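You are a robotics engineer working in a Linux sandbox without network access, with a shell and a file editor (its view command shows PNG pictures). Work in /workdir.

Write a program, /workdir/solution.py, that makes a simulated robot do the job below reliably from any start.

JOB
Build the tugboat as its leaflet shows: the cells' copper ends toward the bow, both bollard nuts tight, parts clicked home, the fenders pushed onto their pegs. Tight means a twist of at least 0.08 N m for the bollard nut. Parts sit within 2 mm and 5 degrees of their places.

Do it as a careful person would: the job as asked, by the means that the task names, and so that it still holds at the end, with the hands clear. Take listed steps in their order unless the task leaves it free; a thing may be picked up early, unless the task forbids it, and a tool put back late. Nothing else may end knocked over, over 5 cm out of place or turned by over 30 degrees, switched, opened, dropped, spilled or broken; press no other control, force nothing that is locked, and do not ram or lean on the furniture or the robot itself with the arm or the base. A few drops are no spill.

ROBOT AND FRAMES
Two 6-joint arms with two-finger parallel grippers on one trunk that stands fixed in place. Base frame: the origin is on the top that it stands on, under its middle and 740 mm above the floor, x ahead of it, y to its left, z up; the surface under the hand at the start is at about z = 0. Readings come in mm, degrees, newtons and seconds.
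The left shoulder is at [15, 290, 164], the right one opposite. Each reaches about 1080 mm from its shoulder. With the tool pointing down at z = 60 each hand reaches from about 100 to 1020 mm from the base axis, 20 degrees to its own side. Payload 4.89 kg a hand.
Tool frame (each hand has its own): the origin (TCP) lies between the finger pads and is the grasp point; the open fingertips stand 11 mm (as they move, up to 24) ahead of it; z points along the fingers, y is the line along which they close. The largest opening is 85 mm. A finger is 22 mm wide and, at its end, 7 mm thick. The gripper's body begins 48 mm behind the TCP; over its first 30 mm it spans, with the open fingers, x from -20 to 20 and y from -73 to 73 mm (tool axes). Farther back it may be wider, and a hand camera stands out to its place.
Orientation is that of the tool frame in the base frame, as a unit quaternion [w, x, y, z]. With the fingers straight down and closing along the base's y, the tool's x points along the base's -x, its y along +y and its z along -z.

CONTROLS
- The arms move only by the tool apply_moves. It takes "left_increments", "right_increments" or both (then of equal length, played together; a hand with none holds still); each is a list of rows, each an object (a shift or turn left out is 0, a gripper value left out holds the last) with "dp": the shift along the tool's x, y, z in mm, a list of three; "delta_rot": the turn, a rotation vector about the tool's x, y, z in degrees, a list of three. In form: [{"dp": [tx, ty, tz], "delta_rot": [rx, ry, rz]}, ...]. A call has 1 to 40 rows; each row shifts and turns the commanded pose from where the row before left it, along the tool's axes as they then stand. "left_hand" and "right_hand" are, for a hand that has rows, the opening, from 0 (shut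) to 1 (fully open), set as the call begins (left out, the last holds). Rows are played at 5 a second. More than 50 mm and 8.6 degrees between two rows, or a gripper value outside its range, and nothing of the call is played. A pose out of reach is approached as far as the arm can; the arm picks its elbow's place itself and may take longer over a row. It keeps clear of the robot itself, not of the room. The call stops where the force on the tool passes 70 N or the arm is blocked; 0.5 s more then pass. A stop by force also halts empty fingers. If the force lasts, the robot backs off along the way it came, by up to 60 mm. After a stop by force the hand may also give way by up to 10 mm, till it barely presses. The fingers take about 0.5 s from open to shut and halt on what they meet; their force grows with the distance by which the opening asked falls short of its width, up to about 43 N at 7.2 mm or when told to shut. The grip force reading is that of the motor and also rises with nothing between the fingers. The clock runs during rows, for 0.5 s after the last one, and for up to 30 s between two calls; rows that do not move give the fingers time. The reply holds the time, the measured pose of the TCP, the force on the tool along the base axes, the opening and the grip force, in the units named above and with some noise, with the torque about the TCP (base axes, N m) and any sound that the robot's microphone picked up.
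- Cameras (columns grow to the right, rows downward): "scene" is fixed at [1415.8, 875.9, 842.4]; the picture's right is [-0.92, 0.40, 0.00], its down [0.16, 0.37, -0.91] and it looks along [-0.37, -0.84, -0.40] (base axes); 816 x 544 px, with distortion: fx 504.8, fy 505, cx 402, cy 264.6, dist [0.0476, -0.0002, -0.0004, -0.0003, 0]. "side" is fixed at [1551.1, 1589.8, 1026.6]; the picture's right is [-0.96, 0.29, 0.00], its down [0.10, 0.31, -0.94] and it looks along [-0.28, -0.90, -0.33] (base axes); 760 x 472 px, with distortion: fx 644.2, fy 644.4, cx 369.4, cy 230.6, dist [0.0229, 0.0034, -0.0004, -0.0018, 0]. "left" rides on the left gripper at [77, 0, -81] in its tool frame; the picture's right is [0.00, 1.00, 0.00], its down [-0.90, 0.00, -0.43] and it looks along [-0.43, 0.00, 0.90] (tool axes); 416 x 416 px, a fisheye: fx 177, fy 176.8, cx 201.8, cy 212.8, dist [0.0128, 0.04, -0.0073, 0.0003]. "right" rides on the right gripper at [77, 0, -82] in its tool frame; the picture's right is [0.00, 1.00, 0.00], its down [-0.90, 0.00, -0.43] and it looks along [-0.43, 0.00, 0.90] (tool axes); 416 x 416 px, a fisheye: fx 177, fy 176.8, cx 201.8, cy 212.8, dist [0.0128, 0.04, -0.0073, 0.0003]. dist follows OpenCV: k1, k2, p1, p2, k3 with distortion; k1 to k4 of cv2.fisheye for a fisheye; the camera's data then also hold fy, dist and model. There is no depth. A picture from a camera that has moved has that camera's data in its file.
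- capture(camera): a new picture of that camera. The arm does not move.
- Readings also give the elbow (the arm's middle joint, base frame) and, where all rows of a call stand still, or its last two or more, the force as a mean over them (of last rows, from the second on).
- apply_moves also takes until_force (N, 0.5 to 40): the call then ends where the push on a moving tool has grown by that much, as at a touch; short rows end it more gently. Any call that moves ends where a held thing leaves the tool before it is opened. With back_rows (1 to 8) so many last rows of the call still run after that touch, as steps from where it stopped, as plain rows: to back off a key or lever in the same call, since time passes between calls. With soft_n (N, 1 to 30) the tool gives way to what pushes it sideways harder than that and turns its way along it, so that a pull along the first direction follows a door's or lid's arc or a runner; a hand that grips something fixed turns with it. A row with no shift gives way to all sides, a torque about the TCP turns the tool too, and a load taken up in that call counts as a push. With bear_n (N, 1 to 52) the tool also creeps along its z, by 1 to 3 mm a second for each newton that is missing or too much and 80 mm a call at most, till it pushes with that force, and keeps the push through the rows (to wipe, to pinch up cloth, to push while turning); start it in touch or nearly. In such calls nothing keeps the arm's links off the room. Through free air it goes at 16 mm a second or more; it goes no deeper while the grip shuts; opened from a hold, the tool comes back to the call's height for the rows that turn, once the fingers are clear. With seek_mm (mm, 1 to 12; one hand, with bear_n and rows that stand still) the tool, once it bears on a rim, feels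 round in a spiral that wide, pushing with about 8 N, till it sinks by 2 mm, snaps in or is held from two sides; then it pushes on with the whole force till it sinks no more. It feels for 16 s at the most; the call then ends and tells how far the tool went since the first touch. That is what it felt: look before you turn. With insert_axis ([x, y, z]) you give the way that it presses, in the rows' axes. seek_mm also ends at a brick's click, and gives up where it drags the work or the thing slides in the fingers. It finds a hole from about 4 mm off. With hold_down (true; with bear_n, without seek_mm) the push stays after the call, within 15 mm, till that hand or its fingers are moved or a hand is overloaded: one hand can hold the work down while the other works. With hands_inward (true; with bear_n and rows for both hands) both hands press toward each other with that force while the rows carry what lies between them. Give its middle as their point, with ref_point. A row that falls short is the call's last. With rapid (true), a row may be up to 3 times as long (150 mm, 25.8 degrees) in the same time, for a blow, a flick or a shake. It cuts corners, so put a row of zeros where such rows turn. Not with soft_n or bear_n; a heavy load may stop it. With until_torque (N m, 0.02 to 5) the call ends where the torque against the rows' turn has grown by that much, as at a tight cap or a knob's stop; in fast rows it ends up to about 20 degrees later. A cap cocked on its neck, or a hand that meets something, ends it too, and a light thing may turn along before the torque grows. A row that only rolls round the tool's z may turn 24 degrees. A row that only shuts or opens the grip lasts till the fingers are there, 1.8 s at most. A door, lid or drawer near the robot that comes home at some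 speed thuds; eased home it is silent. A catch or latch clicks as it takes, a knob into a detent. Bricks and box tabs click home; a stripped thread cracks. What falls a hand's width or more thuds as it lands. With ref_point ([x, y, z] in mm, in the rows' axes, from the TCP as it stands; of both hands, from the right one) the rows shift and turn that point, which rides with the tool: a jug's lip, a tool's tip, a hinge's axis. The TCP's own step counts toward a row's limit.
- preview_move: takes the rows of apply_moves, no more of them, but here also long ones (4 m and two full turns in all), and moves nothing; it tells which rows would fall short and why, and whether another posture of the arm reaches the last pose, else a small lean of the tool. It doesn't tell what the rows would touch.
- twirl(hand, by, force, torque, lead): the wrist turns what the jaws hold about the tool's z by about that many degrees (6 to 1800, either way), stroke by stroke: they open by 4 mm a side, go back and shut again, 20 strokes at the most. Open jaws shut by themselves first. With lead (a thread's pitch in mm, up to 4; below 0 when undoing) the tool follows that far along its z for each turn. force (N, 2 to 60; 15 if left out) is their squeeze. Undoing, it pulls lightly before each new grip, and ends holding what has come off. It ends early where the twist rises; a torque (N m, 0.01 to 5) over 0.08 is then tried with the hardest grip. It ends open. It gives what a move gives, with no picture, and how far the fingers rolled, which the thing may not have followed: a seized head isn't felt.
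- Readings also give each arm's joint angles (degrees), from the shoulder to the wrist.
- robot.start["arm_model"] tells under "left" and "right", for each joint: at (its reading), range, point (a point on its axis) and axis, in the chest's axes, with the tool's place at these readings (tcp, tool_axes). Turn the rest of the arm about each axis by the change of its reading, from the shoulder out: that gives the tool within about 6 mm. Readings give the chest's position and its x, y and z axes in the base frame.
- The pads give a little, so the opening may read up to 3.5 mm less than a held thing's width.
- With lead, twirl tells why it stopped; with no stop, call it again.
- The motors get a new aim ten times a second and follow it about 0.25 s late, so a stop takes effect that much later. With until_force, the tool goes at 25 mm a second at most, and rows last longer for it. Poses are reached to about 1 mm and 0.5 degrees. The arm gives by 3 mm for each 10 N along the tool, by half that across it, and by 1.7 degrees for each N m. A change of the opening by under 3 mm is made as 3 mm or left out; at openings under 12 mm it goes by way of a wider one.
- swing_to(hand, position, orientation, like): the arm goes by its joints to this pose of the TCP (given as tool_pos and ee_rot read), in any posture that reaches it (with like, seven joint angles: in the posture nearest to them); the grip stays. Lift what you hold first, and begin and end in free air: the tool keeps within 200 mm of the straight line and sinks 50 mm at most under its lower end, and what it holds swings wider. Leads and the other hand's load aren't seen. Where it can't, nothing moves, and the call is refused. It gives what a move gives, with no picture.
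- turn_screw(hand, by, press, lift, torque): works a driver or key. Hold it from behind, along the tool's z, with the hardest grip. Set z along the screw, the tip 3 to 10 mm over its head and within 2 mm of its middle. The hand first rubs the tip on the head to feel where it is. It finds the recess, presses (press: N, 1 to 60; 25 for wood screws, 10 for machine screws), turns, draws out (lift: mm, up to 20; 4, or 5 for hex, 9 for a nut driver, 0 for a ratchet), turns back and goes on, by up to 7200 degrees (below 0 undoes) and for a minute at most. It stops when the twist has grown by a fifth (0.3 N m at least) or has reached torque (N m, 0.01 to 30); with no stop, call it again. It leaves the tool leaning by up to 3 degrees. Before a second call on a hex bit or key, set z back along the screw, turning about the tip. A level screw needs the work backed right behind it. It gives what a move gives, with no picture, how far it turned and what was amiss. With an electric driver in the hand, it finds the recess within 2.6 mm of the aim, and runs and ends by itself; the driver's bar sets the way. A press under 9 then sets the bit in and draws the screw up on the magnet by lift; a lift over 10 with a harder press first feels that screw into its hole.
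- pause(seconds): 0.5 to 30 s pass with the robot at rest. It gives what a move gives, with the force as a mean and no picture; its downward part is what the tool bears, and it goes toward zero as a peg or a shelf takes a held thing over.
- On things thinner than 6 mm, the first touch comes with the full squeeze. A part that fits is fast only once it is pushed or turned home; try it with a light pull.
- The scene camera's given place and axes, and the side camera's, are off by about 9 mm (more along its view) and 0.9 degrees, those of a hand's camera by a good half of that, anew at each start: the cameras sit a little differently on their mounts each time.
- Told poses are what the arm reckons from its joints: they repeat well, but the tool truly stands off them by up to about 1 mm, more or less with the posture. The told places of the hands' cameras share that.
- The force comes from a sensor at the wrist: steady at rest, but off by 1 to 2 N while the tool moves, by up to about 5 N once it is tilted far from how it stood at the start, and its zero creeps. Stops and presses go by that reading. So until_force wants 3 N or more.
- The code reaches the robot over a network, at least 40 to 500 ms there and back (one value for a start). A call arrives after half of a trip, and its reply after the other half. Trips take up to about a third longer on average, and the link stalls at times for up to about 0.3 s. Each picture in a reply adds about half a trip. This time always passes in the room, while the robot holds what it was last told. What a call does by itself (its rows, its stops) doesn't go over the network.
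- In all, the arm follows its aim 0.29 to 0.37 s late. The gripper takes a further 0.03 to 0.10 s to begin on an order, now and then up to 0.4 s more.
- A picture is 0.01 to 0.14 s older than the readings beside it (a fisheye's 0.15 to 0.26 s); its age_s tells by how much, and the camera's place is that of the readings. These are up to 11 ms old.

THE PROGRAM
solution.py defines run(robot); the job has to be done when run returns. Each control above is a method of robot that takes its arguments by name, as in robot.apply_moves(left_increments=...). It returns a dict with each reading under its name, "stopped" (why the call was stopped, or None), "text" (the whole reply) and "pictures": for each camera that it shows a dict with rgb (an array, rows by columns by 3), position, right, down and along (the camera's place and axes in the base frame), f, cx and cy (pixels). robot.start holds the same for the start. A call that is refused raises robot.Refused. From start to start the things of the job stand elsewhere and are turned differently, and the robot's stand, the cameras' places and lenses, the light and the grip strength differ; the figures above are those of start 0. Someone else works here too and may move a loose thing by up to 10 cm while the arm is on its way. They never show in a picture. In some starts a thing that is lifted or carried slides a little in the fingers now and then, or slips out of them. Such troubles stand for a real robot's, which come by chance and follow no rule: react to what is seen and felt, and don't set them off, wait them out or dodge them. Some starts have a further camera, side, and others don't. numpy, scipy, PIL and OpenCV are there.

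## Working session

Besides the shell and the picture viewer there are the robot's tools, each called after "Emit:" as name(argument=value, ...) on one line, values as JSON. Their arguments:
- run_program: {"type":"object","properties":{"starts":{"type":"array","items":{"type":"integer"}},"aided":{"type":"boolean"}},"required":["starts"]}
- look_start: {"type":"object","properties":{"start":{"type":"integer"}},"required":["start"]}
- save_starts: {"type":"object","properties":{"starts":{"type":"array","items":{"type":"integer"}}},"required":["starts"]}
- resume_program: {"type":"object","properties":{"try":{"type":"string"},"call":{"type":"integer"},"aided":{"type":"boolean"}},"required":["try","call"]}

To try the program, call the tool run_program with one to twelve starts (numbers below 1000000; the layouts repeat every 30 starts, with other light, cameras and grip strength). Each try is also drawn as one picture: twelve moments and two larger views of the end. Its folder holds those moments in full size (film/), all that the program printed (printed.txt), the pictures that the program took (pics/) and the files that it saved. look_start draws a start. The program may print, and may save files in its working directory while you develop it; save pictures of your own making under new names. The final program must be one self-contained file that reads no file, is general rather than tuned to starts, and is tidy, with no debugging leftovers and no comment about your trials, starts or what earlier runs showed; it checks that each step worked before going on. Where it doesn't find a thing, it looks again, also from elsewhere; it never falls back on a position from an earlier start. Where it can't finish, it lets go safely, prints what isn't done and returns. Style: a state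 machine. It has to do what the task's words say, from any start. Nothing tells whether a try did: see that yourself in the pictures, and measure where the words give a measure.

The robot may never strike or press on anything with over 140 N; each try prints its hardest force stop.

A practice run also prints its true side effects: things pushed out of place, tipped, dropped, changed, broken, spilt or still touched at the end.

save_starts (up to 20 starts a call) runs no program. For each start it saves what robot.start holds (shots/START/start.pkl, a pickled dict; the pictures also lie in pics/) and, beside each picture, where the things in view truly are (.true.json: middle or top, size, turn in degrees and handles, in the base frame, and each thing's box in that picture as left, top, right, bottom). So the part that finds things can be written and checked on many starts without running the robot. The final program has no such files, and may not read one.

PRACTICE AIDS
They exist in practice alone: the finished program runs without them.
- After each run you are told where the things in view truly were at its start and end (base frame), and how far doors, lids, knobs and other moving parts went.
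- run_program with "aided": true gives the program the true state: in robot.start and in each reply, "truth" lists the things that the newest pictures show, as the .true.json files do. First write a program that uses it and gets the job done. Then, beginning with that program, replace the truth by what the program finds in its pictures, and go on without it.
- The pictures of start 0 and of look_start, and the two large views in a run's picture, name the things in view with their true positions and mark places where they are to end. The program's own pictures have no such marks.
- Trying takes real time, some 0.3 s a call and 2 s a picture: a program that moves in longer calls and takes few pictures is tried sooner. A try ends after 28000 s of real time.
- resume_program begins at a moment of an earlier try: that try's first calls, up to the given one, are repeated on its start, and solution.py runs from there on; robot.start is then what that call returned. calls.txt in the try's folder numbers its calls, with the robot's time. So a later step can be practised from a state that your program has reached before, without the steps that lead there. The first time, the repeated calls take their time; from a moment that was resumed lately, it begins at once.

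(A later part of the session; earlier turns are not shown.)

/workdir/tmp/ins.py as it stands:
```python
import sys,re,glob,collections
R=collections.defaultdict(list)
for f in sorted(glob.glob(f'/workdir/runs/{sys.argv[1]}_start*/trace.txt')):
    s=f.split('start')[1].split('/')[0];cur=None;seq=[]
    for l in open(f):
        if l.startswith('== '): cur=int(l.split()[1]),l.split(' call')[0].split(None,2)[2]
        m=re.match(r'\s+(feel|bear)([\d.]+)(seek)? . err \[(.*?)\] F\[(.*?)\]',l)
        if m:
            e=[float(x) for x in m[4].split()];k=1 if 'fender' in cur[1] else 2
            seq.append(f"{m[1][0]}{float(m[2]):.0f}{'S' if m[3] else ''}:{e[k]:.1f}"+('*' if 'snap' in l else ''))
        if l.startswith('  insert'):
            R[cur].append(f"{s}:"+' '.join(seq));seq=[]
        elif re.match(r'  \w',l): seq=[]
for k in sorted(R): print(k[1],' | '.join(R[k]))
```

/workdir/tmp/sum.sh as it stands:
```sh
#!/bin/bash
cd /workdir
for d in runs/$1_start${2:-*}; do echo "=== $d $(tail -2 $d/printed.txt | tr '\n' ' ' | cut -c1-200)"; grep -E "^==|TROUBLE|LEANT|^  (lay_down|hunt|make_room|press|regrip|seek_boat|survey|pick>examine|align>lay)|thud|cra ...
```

Emit:
run_program(starts=[32,41,45,49,47,33,34,38], aided=true)

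```text
start 32: the program ran to its end; ended at 2380 s after 1084 calls; force stops 0; side effects: none; picture: runs/022_start32/film.png
truly, at the start (base frame, mm): ballast slug middle [570.0, -429.0, 20.0], turned -44.0 degrees; ballast slug middle [665.0, -428.0, 20.0], turned 48.0 degrees; tugboat deck middle [610.0, -110.0, 26.0], turned 90.0 degrees; tire fender middle [459.0, -366.0, 27.0], turned 90.0 degrees; tire fender middle [459.0, -306.0, 27.0], turned 90.0 degrees; tire fender middle [411.0, -366.0, 27.0], turned 90.0 degrees; tire fender middle [411.0, -306.0, 27.0], turned 90.0 degrees; boat motor middle [624.0, -384.0, 17.0], turned -99.0 degrees; green cell middle [356.0, -444.0, 7.0], turned 169.0 degrees; green cell middle [519.0, -318.0, 16.0], turned 147.0 degrees; bollard nut middle [451.0, 209.0, 18.0], turned -109.0 degrees; bollard nut middle [631.0, 191.0, 18.0], turned 48.0 degrees; tugboat cabin middle [420.0, 105.0, 29.0], turned 90.0 degrees; tow winch middle [693.0, 72.0, 10.0], turned 162.0 degrees; wheelhouse middle [527.0, 45.0, 26.0], turned 4.0 degrees; smokestack middle [613.0, 42.0, 22.0], turned -156.0 degrees
truly, at the end (base frame, mm): ballast slug middle [459.0, -42.0, 26.0], turned -38.0 degrees; ballast slug middle [459.0, -74.0, 26.0], turned 40.0 degrees; tugboat deck middle [459.0, -108.0, 58.0], turned 90.0 degrees; tire fender middle [405.0, -93.0, 36.0], turned 90.0 degrees; tire fender middle [512.0, -93.0, 36.0], turned -90.0 degrees; tire fender middle [405.0, -153.0, 36.0], turned 90.0 degrees; tire fender middle [512.0, -153.0, 36.0], turned 90.0 degrees; boat motor middle [459.0, -182.0, 29.0], turned 90.0 degrees; green cell middle [474.0, -126.0, 28.0], turned 90.0 degrees; green cell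 middle [444.0, -126.0, 28.0], turned 90.0 degrees; bollard nut middle [459.0, -14.0, 64.0], turned 69.0 degrees; bollard nut middle [459.0, -210.0, 63.0], turned -45.0 degrees; tugboat cabin middle [459.0, -96.0, 75.0], turned 90.0 degrees; tow winch middle [459.0, -166.0, 68.0], turned -90.0 degrees; wheelhouse middle [459.0, -77.0, 102.0], turned 90.0 degrees; smokestack middle [459.0, -121.0, 107.0], turned -24.0 degrees
troubles {'LEANT': 2, '0examine': 1, '3align': 2} MB 428

start 41: the program ran to its end; ended at 2601 s after 1020 calls; force stops 0; side effects: none; picture: runs/022_start41/film.png
truly, at the start (base frame, mm): ballast slug middle [666.0, -401.0, 20.0], turned -151.0 degrees; ballast slug middle [503.0, -283.0, 20.0], turned -176.0 degrees; tugboat deck middle [610.0, -110.0, 26.0], turned 90.0 degrees; tire fender middle [459.0, -366.0, 27.0], turned 90.0 degrees; tire fender middle [459.0, -306.0, 27.0], turned 90.0 degrees; tire fender middle [411.0, -366.0, 27.0], turned 90.0 degrees; tire fender middle [411.0, -306.0, 27.0], turned 90.0 degrees; boat motor middle [599.0, -441.0, 12.0], turned 45.0 degrees; green cell middle [426.0, -490.0, 7.0], turned -169.0 degrees; green cell middle [525.0, -329.0, 16.0], turned 174.0 degrees; bollard nut middle [635.0, 163.0, 18.0], turned -32.0 degrees; bollard nut middle [603.0, 230.0, 9.0], turned 164.0 degrees; tugboat cabin middle [349.0, 149.0, 27.0], turned -5.0 degrees; tow winch middle [585.0, 54.0, 19.0], turned -29.0 degrees; wheelhouse middle [503.0, 205.0, 26.0], turned -95.0 degrees; smokestack middle [527.0, 41.0, 22.0], turned -152.0 degrees
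truly, at the end (base frame, mm): ballast slug middle [469.0, -74.0, 26.0], turned -157.0 degrees; ballast slug middle [470.0, -42.0, 26.0], turned -89.0 degrees; tugboat deck middle [467.0, -108.0, 58.0], turned 88.0 degrees; tire fender middle [413.0, -151.0, 36.0], turned 88.0 degrees; tire fender middle [415.0, -91.0, 36.0], turned -92.0 degrees; tire fender middle [520.0, -154.0, 36.0], turned -92.0 degrees; tire fender middle [522.0, -94.0, 36.0], turned -92.0 degrees; boat motor middle [466.0, -182.0, 29.0], turned 88.0 degrees; green cell middle [452.0, -125.0, 28.0], turned 88.0 degrees; green cell middle [482.0, -126.0, 28.0], turned 88.0 degrees; bollard nut middle [470.0, -14.0, 63.0], turned -83.0 degrees; bollard nut middle [465.0, -210.0, 63.0], turned 44.0 degrees; tugboat cabin middle [468.0, -96.0, 75.0], turned 88.0 degrees; tow winch middle [466.0, -166.0, 68.0], turned 88.0 degrees; wheelhouse middle [468.0, -77.0, 102.0], turned 89.0 degrees; smokestack middle [467.0, -121.0, 107.0], turned -125.0 degrees
troubles {'1examine': 1} MB 432

start 45: the program ran to its end; ended at 2017 s after 949 calls; force stops 0; side effects: tug funnel on the floor; picture: runs/022_start45/film.png
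truly, at the start (base frame, mm): ballast slug middle [600.0, -322.0, 20.0], turned 90.0 degrees; ballast slug middle [588.0, -369.0, 20.0], turned -49.0 degrees; tugboat deck middle [560.0, -60.0, 26.0], turned 90.0 degrees; tire fender middle [409.0, -316.0, 27.0], turned 90.0 degrees; tire fender middle [409.0, -256.0, 27.0], turned 90.0 degrees; tire fender middle [361.0, -316.0, 27.0], turned 90.0 degrees; tire fender middle [361.0, -256.0, 27.0], turned 90.0 degrees; boat motor middle [502.0, -376.0, 17.0], turned -142.0 degrees; green cell middle [557.0, -289.0, 16.0], turned -96.0 degrees; green cell middle [458.0, -322.0, 16.0], turned -99.0 degrees; bollard nut middle [490.0, 249.0, 18.0], turned 17.0 degrees; bollard nut middle [607.0, 100.0, 18.0], turned -161.0 degrees; tugboat cabin middle [375.0, 118.0, 29.0], turned 98.0 degrees; tow winch middle [607.0, 286.0, 13.0], turned 72.0 degrees; wheelhouse middle [480.0, 112.0, 26.0], turned -126.0 degrees; smokestack middle [598.0, -212.0, 22.0], turned 162.0 degrees
truly, at the end (base frame, mm): ballast slug middle [414.0, -25.0, 26.0], turned -133.0 degrees; ballast slug middle [414.0, 7.0, 26.0], turned -78.0 degrees; tugboat deck middle [413.0, -60.0, 58.0], turned 89.0 degrees; tire fender middle [410.0, -316.0, 27.0], turned 90.0 degrees; tire fender middle [410.0, -256.0, 27.0], turned 90.0 degrees; tire fender middle [362.0, -316.0, 27.0], turned 90.0 degrees; tire fender middle [362.0, -256.0, 27.0], turned 90.0 degrees; boat motor middle [412.0, -134.0, 29.0], turned 90.0 degrees; green cell middle [428.0, -78.0, 28.0], turned 89.0 degrees; green cell middle [398.0, -77.0, 28.0], turned 89.0 degrees; bollard nut middle [412.0, -161.0, 63.0], turned -63.0 degrees; bollard nut middle [415.0, 35.0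, 63.0], turned 47.0 degrees; tugboat cabin middle [413.0, -48.0, 75.0], turned 89.0 degrees; tow winch middle [412.0, -118.0, 68.0], turned -91.0 degrees; wheelhouse middle [481.0, 112.0, 26.0], turned -126.0 degrees; smokestack middle [1144.0, -579.0, -727.0], turned 169.0 degrees
Not fitted: smokestack, wheelhouse, stack ring, roof, mast, forward starboard fender, aft starboard fender, forward port fender, aft port fender
troubles {'0examine': 1, '8examine': 1, '9align': 1, '10pick': 1, 'LEANT': 2, '10lay_down': 1} MB 379

start 49: the program ran to its end; ended at 2412 s after 1089 calls; force stops 0; side effects: none; picture: runs/022_start49/film.png
truly, at the start (base frame, mm): ballast slug middle [628.0, -377.0, 20.0], turned 117.0 degrees; ballast slug middle [575.0, -449.0, 10.0], turned 174.0 degrees; tugboat deck middle [610.0, -110.0, 26.0], turned 90.0 degrees; tire fender middle [459.0, -366.0, 27.0], turned 90.0 degrees; tire fender middle [459.0, -306.0, 27.0], turned 90.0 degrees; tire fender middle [411.0, -366.0, 27.0], turned 90.0 degrees; tire fender middle [411.0, -306.0, 27.0], turned 90.0 degrees; boat motor middle [627.0, -254.0, 17.0], turned -174.0 degrees; green cell middle [554.0, -291.0, 16.0], turned -12.0 degrees; green cell middle [658.0, -328.0, 16.0], turned -164.0 degrees; bollard nut middle [556.0, 239.0, 9.0], turned -169.0 degrees; bollard nut middle [631.0, 70.0, 18.0], turned 111.0 degrees; tugboat cabin middle [385.0, 163.0, 29.0], turned 104.0 degrees; tow winch middle [690.0, 51.0, 14.0], turned 0.0 degrees; wheelhouse middle [513.0, 119.0, 26.0], turned 104.0 degrees; smokestack middle [585.0, 53.0, 31.0], turned 90.0 degrees
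truly, at the end (base frame, mm): ballast slug middle [475.0, -48.0, 26.0], turned -10.0 degrees; ballast slug middle [476.0, -80.0, 26.0], turned -64.0 degrees; tugboat deck middle [477.0, -113.0, 58.0], turned 91.0 degrees; tire fender middle [423.0, -160.0, 36.0], turned 91.0 degrees; tire fender middle [530.0, -98.0, 36.0], turned -89.0 degrees; tire fender middle [423.0, -100.0, 36.0], turned 91.0 degrees; tire fender middle [530.0, -158.0, 36.0], turned 91.0 degrees; boat motor middle [477.0, -188.0, 29.0], turned 91.0 degrees; green cell middle [462.0, -132.0, 28.0], turned 91.0 degrees; green cell middle [492.0, -132.0, 28.0], turned 91.0 degrees; bollard nut middle [475.0, -20.0, 64.0], turned -65.0 degrees; bollard nut middle [478.0, -216.0, 63.0], turned 49.0 degrees; tugboat cabin middle [477.0, -101.0, 75.0], turned 91.0 degrees; tow winch middle [478.0, -171.0, 68.0], turned 91.0 degrees; wheelhouse middle [477.0, -82.0, 102.0], turned 91.0 degrees; smokestack middle [477.0, -126.0, 107.0], turned 114.0 degrees
troubles {'0examine': 1, '8pick': 1} MB 443

start 47: the program ran to its end; ended at 2157 s after 1024 calls; force stops 0; side effects: none; picture: runs/022_start47/film.png
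truly, at the start (base frame, mm): ballast slug middle [639.0, -196.0, 20.0], turned -58.0 degrees; ballast slug middle [501.0, -278.0, 20.0], turned -166.0 degrees; tugboat deck middle [610.0, -10.0, 26.0], turned 90.0 degrees; tire fender middle [459.0, -266.0, 27.0], turned 90.0 degrees; tire fender middle [459.0, -206.0, 27.0], turned 90.0 degrees; tire fender middle [411.0, -266.0, 27.0], turned 90.0 degrees; tire fender middle [411.0, -206.0, 27.0], turned 90.0 degrees; boat motor middle [593.0, -177.0, 17.0], turned 102.0 degrees; green cell middle [535.0, -194.0, 16.0], turned 128.0 degrees; green cell middle [526.0, -383.0, 7.0], turned -165.0 degrees; bollard nut middle [696.0, 220.0, 9.0], turned -77.0 degrees; bollard nut middle [564.0, 306.0, 18.0], turned 2.0 degrees; tugboat cabin middle [424.0, 233.0, 29.0], turned 102.0 degrees; tow winch middle [642.0, 203.0, 19.0], turned 1.0 degrees; wheelhouse middle [509.0, 318.0, 24.0], turned -165.0 degrees; smokestack middle [564.0, 206.0, 22.0], turned 172.0 degrees
truly, at the end (base frame, mm): ballast slug middle [472.0, 28.0, 26.0], turned 54.0 degrees; ballast slug middle [475.0, 60.0, 26.0], turned -21.0 degrees; tugboat deck middle [468.0, -6.0, 58.0], turned 83.0 degrees; tire fender middle [515.0, -57.0, 36.0], turned 83.0 degrees; tire fender middle [409.0, -44.0, 36.0], turned -97.0 degrees; tire fender middle [522.0, 3.0, 36.0], turned -97.0 degrees; tire fender middle [416.0, 15.0, 36.0], turned 83.0 degrees; boat motor middle [459.0, -80.0, 29.0], turned 84.0 degrees; green cell middle [450.0, -22.0, 28.0], turned 83.0 degrees; green cell middle [480.0, -26.0, 28.0], turned 84.0 degrees; bollard nut middle [479.0, 87.0, 63.0], turned -29.0 degrees; bollard nut middle [455.0, -107.0, 63.0],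 turned -13.0 degrees; tugboat cabin middle [469.0, 6.0, 75.0], turned 83.0 degrees; tow winch middle [460.0, -63.0, 68.0], turned 83.0 degrees; wheelhouse middle [471.0, 25.0, 102.0], turned 83.0 degrees; smokestack middle [466.0, -19.0, 107.0], turned -133.0 degrees
troubles {'0pick': 1} MB 437

start 33: the program ran to its end; ended at 2004 s after 829 calls; force stops 0; side effects: none; picture: runs/022_start33/film.png
truly, at the start (base frame, mm): ballast slug middle [577.0, -316.0, 20.0], turned 99.0 degrees; ballast slug middle [659.0, -167.0, 20.0], turned -178.0 degrees; tugboat deck middle [610.0, -10.0, 26.0], turned 90.0 degrees; tire fender middle [459.0, -266.0, 27.0], turned 90.0 degrees; tire fender middle [459.0, -206.0, 27.0], turned 90.0 degrees; tire fender middle [411.0, -266.0, 27.0], turned 90.0 degrees; tire fender middle [411.0, -206.0, 27.0], turned 90.0 degrees; boat motor middle [510.0, -321.0, 17.0], turned -139.0 degrees; green cell middle [381.0, -328.0, 16.0], turned 174.0 degrees; green cell middle [518.0, -219.0, 16.0], turned -62.0 degrees; bollard nut middle [589.0, 300.0, 18.0], turned 162.0 degrees; bollard nut middle [672.0, 231.0, 18.0], turned 122.0 degrees; tugboat cabin middle [402.0, 190.0, 29.0], turned 71.0 degrees; tow winch middle [656.0, 341.0, 13.0], turned 93.0 degrees; wheelhouse middle [584.0, 155.0, 26.0], turned 180.0 degrees; smokestack middle [657.0, 145.0, 22.0], turned -95.0 degrees
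truly, at the end (base frame, mm): ballast slug middle [466.0, 57.0, 26.0], turned -4.0 degrees; ballast slug middle [465.0, 25.0, 26.0], turned 157.0 degrees; tugboat deck middle [464.0, -9.0, 58.0], turned 89.0 degrees; tire fender middle [460.0, -266.0, 27.0], turned 90.0 degrees; tire fender middle [460.0, -206.0, 27.0], turned 90.0 degrees; tire fender middle [412.0, -266.0, 27.0], turned 90.0 degrees; tire fender middle [412.0, -206.0, 27.0], turned 90.0 degrees; boat motor middle [463.0, -83.0, 29.0], turned 90.0 degrees; green cell middle [449.0, -26.0, 28.0], turned 89.0 degrees; green cell middle [479.0, -27.0, 28.0], turned 89.0 degrees; bollard nut middle [463.0, -111.0, 64.0], turned -112.0 degrees; bollard nut middle [466.0, 85.0, 63.0], turned 22.0 degrees; tugboat cabin middle [465.0, 3.0, 75.0], turned 89.0 degrees; tow winch middle [463.0, -67.0, 68.0], turned 89.0 degrees; wheelhouse middle [465.0, 22.0, 102.0], turned 89.0 degrees; smokestack middle [464.0, -22.0, 107.0], turned -159.0 degrees
Not fitted: mast, forward starboard fender, aft starboard fender, forward port fender, aft port fender
troubles {'14pick': 17} MB 384

start 34: the program ran to its end; ended at 2464 s after 1101 calls; force stops 0; side effects: none; picture: runs/022_start34/film.png
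truly, at the start (base frame, mm): ballast slug middle [534.0, -405.0, 20.0], turned -154.0 degrees; ballast slug middle [628.0, -336.0, 20.0], turned -172.0 degrees; tugboat deck middle [610.0, -110.0, 26.0], turned 90.0 degrees; tire fender middle [459.0, -366.0, 27.0], turned 90.0 degrees; tire fender middle [459.0, -306.0, 27.0], turned 90.0 degrees; tire fender middle [411.0, -366.0, 27.0], turned 90.0 degrees; tire fender middle [411.0, -306.0, 27.0], turned 90.0 degrees; boat motor middle [526.0, -263.0, 17.0], turned 34.0 degrees; green cell middle [616.0, -422.0, 16.0], turned 48.0 degrees; green cell middle [505.0, -325.0, 16.0], turned 62.0 degrees; bollard nut middle [630.0, 114.0, 18.0], turned -102.0 degrees; bollard nut middle [561.0, 105.0, 18.0], turned 135.0 degrees; tugboat cabin middle [386.0, 167.0, 29.0], turned -13.0 degrees; tow winch middle [670.0, 182.0, 19.0], turned -62.0 degrees; wheelhouse middle [508.0, 62.0, 26.0], turned 90.0 degrees; smokestack middle [473.0, 113.0, 22.0], turned -44.0 degrees
truly, at the end (base frame, mm): ballast slug middle [471.0, -84.0, 26.0], turned -130.0 degrees; ballast slug middle [473.0, -52.0, 26.0], turned -85.0 degrees; tugboat deck middle [469.0, -118.0, 58.0], turned 86.0 degrees; tire fender middle [416.0, -100.0, 36.0], turned -93.0 degrees; tire fender middle [412.0, -160.0, 36.0], turned -93.0 degrees; tire fender middle [520.0, -166.0, 36.0], turned -94.0 degrees; tire fender middle [523.0, -106.0, 36.0], turned -93.0 degrees; boat motor middle [464.0, -192.0, 29.0], turned 87.0 degrees; green cell middle [483.0, -137.0, 28.0], turned 86.0 degrees; green cell middle [453.0, -135.0, 28.0], turned 86.0 degrees; bollard nut middle [463.0, -220.0, 64.0], turned -141.0 degrees; bollard nut middle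 [474.0, -24.0, 63.0], turned -71.0 degrees; tugboat cabin middle [469.0, -106.0, 75.0], turned 86.0 degrees; tow winch middle [465.0, -176.0, 68.0], turned 86.0 degrees; wheelhouse middle [471.0, -87.0, 102.0], turned 86.0 degrees; smokestack middle [468.0, -131.0, 107.0], turned -16.0 degrees
troubles {'3examine': 1, '14pick': 2} MB 432

start 38: the program ran to its end; ended at 2590 s after 989 calls; force stops 0; side effects: none; picture: runs/022_start38/film.png
truly, at the start (base frame, mm): ballast slug middle [374.0, -425.0, 20.0], turned 134.0 degrees; ballast slug middle [536.0, -305.0, 20.0], turned 24.0 degrees; tugboat deck middle [610.0, -110.0, 26.0], turned 90.0 degrees; tire fender middle [459.0, -366.0, 27.0], turned 90.0 degrees; tire fender middle [459.0, -306.0, 27.0], turned 90.0 degrees; tire fender middle [411.0, -366.0, 27.0], turned 90.0 degrees; tire fender middle [411.0, -306.0, 27.0], turned 90.0 degrees; boat motor middle [433.0, -429.0, 17.0], turned 107.0 degrees; green cell middle [493.0, -412.0, 16.0], turned -173.0 degrees; green cell middle [652.0, -257.0, 16.0], turned 19.0 degrees; bollard nut middle [598.0, 67.0, 18.0], turned 130.0 degrees; bollard nut middle [691.0, 172.0, 9.0], turned 22.0 degrees; tugboat cabin middle [354.0, 159.0, 27.0], turned 93.0 degrees; tow winch middle [548.0, 77.0, 19.0], turned -39.0 degrees; wheelhouse middle [467.0, 59.0, 26.0], turned -107.0 degrees; smokestack middle [618.0, 200.0, 22.0], turned -155.0 degrees
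truly, at the end (base frame, mm): ballast slug middle [468.0, -82.0, 26.0], turned 128.0 degrees; ballast slug middle [469.0, -50.0, 26.0], turned -23.0 degrees; tugboat deck middle [468.0, -116.0, 58.0], turned 88.0 degrees; tire fender middle [413.0, -159.0, 36.0], turned 89.0 degrees; tire fender middle [520.0, -162.0, 36.0], turned -91.0 degrees; tire fender middle [414.0, -99.0, 36.0], turned 89.0 degrees; tire fender middle [522.0, -102.0, 36.0], turned -91.0 degrees; boat motor middle [466.0, -190.0, 29.0], turned 89.0 degrees; green cell middle [452.0, -133.0, 28.0], turned 89.0 degrees; green cell middle [482.0, -134.0, 28.0], turned 89.0 degrees; bollard nut middle [465.0, -218.0, 64.0], turned -158.0 degrees; bollard nut middle [470.0, -22.0, 63.0], turned 173.0 degrees; tugboat cabin middle [468.0, -104.0, 75.0], turned 88.0 degrees; tow winch middle [467.0, -174.0, 68.0], turned 89.0 degrees; wheelhouse middle [469.0, -85.0, 102.0], turned 89.0 degrees; smokestack middle [468.0, -129.0, 107.0], turned -135.0 degrees
troubles {} MB 441
```

```bash
cd /workdir; tmp/sum.sh 022; python tmp/ins.py 022
```

```text
=== runs/022_start32 troubles {'LEANT': 2, '0examine': 1, '3align': 2} MB 428 
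 survey
      LEANT ['the left upper arm leant on something, up to 13 N '] 149.8 [550.4, -419.7, 82.1] [520.7, -311.2, 540.3]
   
     examine TROUBLE Trouble('there is no room to look') t150 v32
   
      LEANT ['the left upper arm leant on something, up to 16 N '] 152.2 [551.3, -419.7, 120.9] [520.6, -311.4, 540.3]
    make_room press [1] press [3] lay_down
     align TROUBLE Slipped('the cell slipped out of the fingers') t505 v76
    hunt
     align TROUBLE Slipped('the cell slipped out of the fingers') t547 v85
    hunt lay_down [5] press [8] lay_down [10] lay_down [11] align lay_down [18]
=== runs/022_start33 Not fitted: mast, forward starboard fender, aft starboard fender, forward port fender, aft port fender troubles {'14pick': 17} MB 384 
 survey hunt lay_down press [1] press [5] press [10] lay_down [14]
     pick TROUBLE Trouble('no way to take the mast') t1682 v187
   
     pick TROUBLE Trouble('no way to take the mast') t1701 v190
   
     pick TROUBLE Trouble('no way to take the mast') t1721 v193
   
     pick TROUBLE Trouble('no way to take the mast') t1740 v196
   
     pick TROUBLE Trouble('no way to take the mast') t1760 v199
   
     pick TROUBLE Trouble('no way to take the mast') t1779 v202
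   
     pick TROUBLE Trouble('no way to take the mast') t1799 v205
   
     pick TROUBLE Trouble('no way to take the mast') t1818 v208
   
     pick TROUBLE Trouble('no way to take the mast') t1837 v211
   
     pick TROUBLE Trouble('no way to take the mast') t1856 v214
   
     pick TROUBLE Trouble('no way to take the mast') t1875 v217
   
     pick TROUBLE Trouble('no way to take the mast') t1895 v220
   
     pick TROUBLE Trouble('no way to take the mast') t1915 v223
   
     pick TROUBLE Trouble('no way to take the mast') t1934 v226
   
     pick TROUBLE Trouble('no way to take the mast') t1954 v229
   
     pick TROUBLE Trouble('no way to take the mast') t1973 v232
   
     pick TROUBLE Trouble('no way to take the mast') t1992 v235
   
=== runs/022_start34 troubles {'3examine': 1, '14pick': 2} MB 432 
 survey lay_down press [1] lay_down pick hunt press [3]
     examine TROUBLE Trouble('there is no room to look') t561 v82
    make_room [5] press [8] lay_down lay_down [10] lay_down [14]
     pick TROUBLE Trouble('the fingers met something over the mast') t1865 v204
   
     pick TROUBLE Trouble('the fingers met something over the mast') t1891 v208
    lay_down [18]
=== runs/022_start38 troubles {} MB 441 
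 survey press [1] press [2] lay_down [3] lay_down [4] lay_down [5] press [8] lay_down [10] lay_down [18]
=== runs/022_start41 troubles {'1examine': 1} MB 432 
 survey press [1]
     examine TROUBLE Trouble('there is no room to look') t280 v46
    make_room press [3] lay_down [5] press [7] lay_down [8] lay_down lay_down [9] hunt [10] lay_down [14] hunt [18]
=== runs/022_start45 Not fitted: smokestack, wheelhouse, stack ring, roof, mast, forward starboard fender, aft starboard fender, forward port fender, aft port fender troubles {'0examine': 1, '8examine': 1, '9align': 1, '1
 survey
     examine TROUBLE Trouble('there is no room to look') t148 v33
    make_room press [1] press [3] lay_down [4] survey press [5] press [6] lay_down [7] lay_down [8]
     examine TROUBLE Trouble('there is no room to look') t1369 v148
    make_room lay_down lay_down [9]
     align TROUBLE Slipped('the cabin slipped out of the fingers') t1579 v175
    hunt [10]
     pick TROUBLE Trouble('no way to take the smokestack') t1655 v190
   
      LEANT ['the left upper arm leant on something, up to 5 N '] 1684.5 [516.9, 309.2, 540.9] [199.9, -202.4, 136.8]
    make_room
       go r at [ 578.7 -205.9  118. ] F[-1.6  0.8 -1.9] w0.0 row 10 (right hand): the held thing left the tool; the commanded pose is now the measured one {'heard': 'thud'}
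   
     lay_down TROUBLE Slipped('the smokestack slipped out of the fingers') t1731 v197
   
       go r at [ 578.7 -205.8  157.8] F[-1.3  1.4 -1.1] w0.0  {'heard': 'thud'}
    hunt survey survey make_room survey
      LEANT ['the left upper arm leant on something, up to 5 N '] 1912.6 [521.1, 309.1, 538.5] [199.0, -201.2, 136.6]
    make_room survey make_room
=== runs/022_start47 troubles {'0pick': 1} MB 437 
 survey
     pick TROUBLE Slipped('the slug slipped out of the fingers') t164 v39
    hunt press [1] press [5] press [6] lay_down [8] lay_down align lay_down [10] lay_down [14] lay_down [18]
=== runs/022_start49 troubles {'0examine': 1, '8pick': 1} MB 443 
 survey
     examine TROUBLE Trouble('there is no room to look') t154 v36
    make_room press [1] survey make_room lay_down press [4] lay_down press [5] press [6] lay_down lay_down [8]
     pick TROUBLE Trouble('no way to take the winch') t1438 v165
    make_room lay_down [18]
forward slug 32:f4:6.8 b30:-1.2 b50:-1.2 | 33:f4:-0.3 b30:-1.4 b50:-1.4 | 34:f4:7.6 b30:-1.4 b50:-1.4 | 38:f4:6.5 b30:-0.5 b50:-4.2 | 41:f4:6.8 b30:-0.3 b50:-2.7 | 45:f4:-0.4 b30:-2.0 b50:-2.2 | 47:f4:7.9 b30:-0.9 b50:-1.0 | 49:f4:7.0 b30:-1.0 b50:-3.5
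aft slug 32:f4:0.3 b30:-0.6 b50:-1.7 | 33:f4:7.1 b30:-1.6 b50:-3.2 | 34:f4:7.3 b30:-1.4 b50:-1.4 | 38:f4:-0.6 b30:-1.3 b50:-3.6 | 41:f4:0.3 b30:-0.3 b50:-2.5 | 45:f4:-0.3 b30:-0.5 b50:-2.2 | 47:f4:6.2 b30:-1.1 b50:-3.6 | 49:f4:0.1 b30:-0.2 b50:-1.6
port cell 32:f4:3.4 b30:-1.3* | 33:f4:5.1 b30:-1.7* | 34:f4:4.9 b30:-0.6* | 38:f4:4.3 b30:-1.7* | 41:f4:4.7 b30:-1.5* | 45:f4:9.9 b30:-2.8* | 47:f4:4.1 b30:-1.0* | 49:f4:4.2 b30:-1.2*
starboard cell 32:f4:5.2 b30:-1.1* | 33:f4:5.3 b30:0.1* | 34:f4:3.9 b30:-1.0* | 38:f4:4.3 b30:-1.0* | 41:f4:4.6 b30:-1.6* | 45:f4:4.8 b30:-1.8* | 47:f4:4.4 b30:-1.6* | 49:f4:4.8 b30:-1.1*
motor 32:f4:4.9 b30:2.9 b30S:-0.5 b50:-3.3* | 33:f4:4.8 b30:3.4 b30S:-1.1* | 34:f4:5.2 b30:4.1 b30S:0.6 b50:-3.1* | 38:f4:1.3 b30:-0.0* | 41:f4:1.2 b30:-0.3* | 45:f4:3.6 b30:-0.4 b50:-3.1 | 47:f4:0.9 b30:-0.3* | 49:f4:4.1 b30:2.4 b50:-2.3
deck 32:f4:0.4 b30:-0.1 b50:-0.3 | 33:f4:0.4 b30:0.3 b50:0.2 | 34:f4:13.7 b30:0.1 b50:-1.0 | 38:f4:13.0 b30:-0.1 b50:-0.0 | 41:f4:0.8 b30:0.1 b50:-0.4 | 45:f4:-0.3 b30:-0.6 b50:-0.9 | 47:f4:0.7 b30:0.3 b50:-0.0 | 49:f4:0.1 b30:-0.2 b50:-0.2
bow nut 32:f4:4.4 b5:4.4 | 33:f4:4.0 b5:4.0 | 34:f4:8.3 b5:8.2 b8S:4.4 | 38:f4:7.1 b5:4.1 | 41:f4:8.0 b5:5.0 | 45:f4:4.4 b5:4.4 | 47:f4:8.3 b5:7.8 b8S:3.8 | 49:f4:5.2 b5:5.2
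stern nut 32:f4:4.7 b5:4.7 | 33:f4:7.0 b5:5.0 | 34:f4:8.5 b5:8.5 b8S:4.8 | 38:f4:8.5 b5:6.3 | 41:f4:5.4 b5:5.3 | 45:f4:8.3 b5:4.3 | 47:f4:5.9 b5:3.8 | 49:f4:7.6 b5:4.8
winch 32:f4:1.3 b30:0.9 b50:-0.3* | 33:f4:4.2 b30:4.0 b30S:-0.1* | 34:f4:0.8 b30:-0.5* | 38:f4:1.3 b30:-0.1* | 41:f4:2.1 b30:1.7 b50:0.4* | 45:f4:4.0 b30:-0.1* | 47:f4:2.6 b30:-0.8* | 49:f4:1.0 b30:-0.4*
cabin 32:f4:7.9 b30:-0.6* | 33:f4:1.1 b30:-0.6* | 34:f4:9.8 b30:-0.2* | 38:f4:1.5 b30:0.9 b50:-0.3* | 41:f4:1.0 b30:0.3 b50:-2.6* | 45:f4:1.0 b30:-0.4* | 47:f4:0.5 b30:-0.6* | 49:f4:8.4 b30:0.4 b50:-0.6*
smokestack 32:f4:7.7 b30:-0.3* | 33:f4:8.4 b30:-0.1* | 34:f4:8.2 b30:8.2 b50:-1.4* | 38:f4:1.0 b30:0.6 b50:-1.0* | 41:f4:8.5 b30:-0.1* | 47:f4:8.3 b30:8.0 b30S:-0.5* | 49:f4:8.5 b30:8.3 b50:-1.3*
wheelhouse 32:f4:4.9 b30:-0.4* | 33:f4:5.2 b30:-0.1* | 34:f4:4.3 b30:0.7 b50:-0.6* | 38:f4:4.3 b30:0.7 b50:-0.6* | 41:f4:1.2 b30:-0.2* | 47:f4:5.2 b30:4.9 b30S:0.2 b50:-1.0* | 49:f4:4.5 b30:1.0 b50:-0.1*
stack ring 32:f4:1.8 b30:-0.9* | 33:f4:4.1 b30:-0.0* | 34:f4:5.4 b30:-0.8* | 38:f4:1.3 b30:-0.2* | 41:f4:4.4 b30:-2.9* | 47:f4:5.6 b30:1.9 b50:-10.6* | 49:f4:5.1 b30:-0.7*
roof 32:f4:2.2 b30:0.4 b50:-0.9* | 33:f4:3.2 b30:-0.1* | 34:f4:3.2 b30:0.1* | 38:f4:2.4 b30:1.1 b50:-0.0* | 41:f4:3.6 b30:0.1* | 47:f4:2.7 b30:-0.3* | 49:f4:2.0 b30:0.3*
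mast 32:f4:1.2 b30:-0.8* | 34:f4:7.0 b30:0.0* | 38:f4:0.7 b30:-1.4* | 41:f4:8.1 b30:6.4 b50:-6.0* | 47:f4:9.1 b30:8.4 b30S:0.1* | 49:f4:7.6 b30:0.1*
forward starboard fender 32:f4:-14.0 b30:5.2 | 34:f4:-12.9 b30:5.5 | 38:f4:-13.7 b30:7.1 | 41:f4:-12.9 b30:6.8 | 47:f4:-14.5 b30:4.8 | 49:f4:-14.1 b30:4.3
aft starboard fender 32:f4:-13.5 b30:7.8 | 34:f4:-12.9 b30:5.1 | 38:f4:-15.3 b30:5.9 | 41:f4:-13.1 b30:5.5 | 47:f4:-14.2 b30:4.6 | 49:f4:-13.2 b30:5.0
forward port fender 32:f4:13.9 b30:-6.4 | 34:f4:12.4 b30:-7.6 | 38:f4:13.5 b30:-6.0 | 41:f4:13.5 b30:-5.0 | 47:f4:14.7 b30:-8.3 | 49:f4:13.9 b30:-6.5
aft port fender 32:f4:13.9 b30:-4.9 | 34:f4:12.5 b30:-7.6 | 38:f4:15.6 b30:-4.8 | 41:f4:15.7 b30:-5.4 | 47:f4:13.7 b30:-9.0 | 49:f4:14.2 b30:-5.5
```

```bash
cd /workdir; ls; wc -l src/*
```

```text
dev
mk.sh
pics
runs
shots
solution.py
src
start0
tmp
    19 src/00_head.py
   208 src/10_geom.py
   217 src/20_kit.py
   384 src/30_view.py
   275 src/40_find.py
   185 src/50_arm.py
   116 src/60_shop.py
   240 src/70_plan.py
   563 src/80_states.py
  2207 total
```

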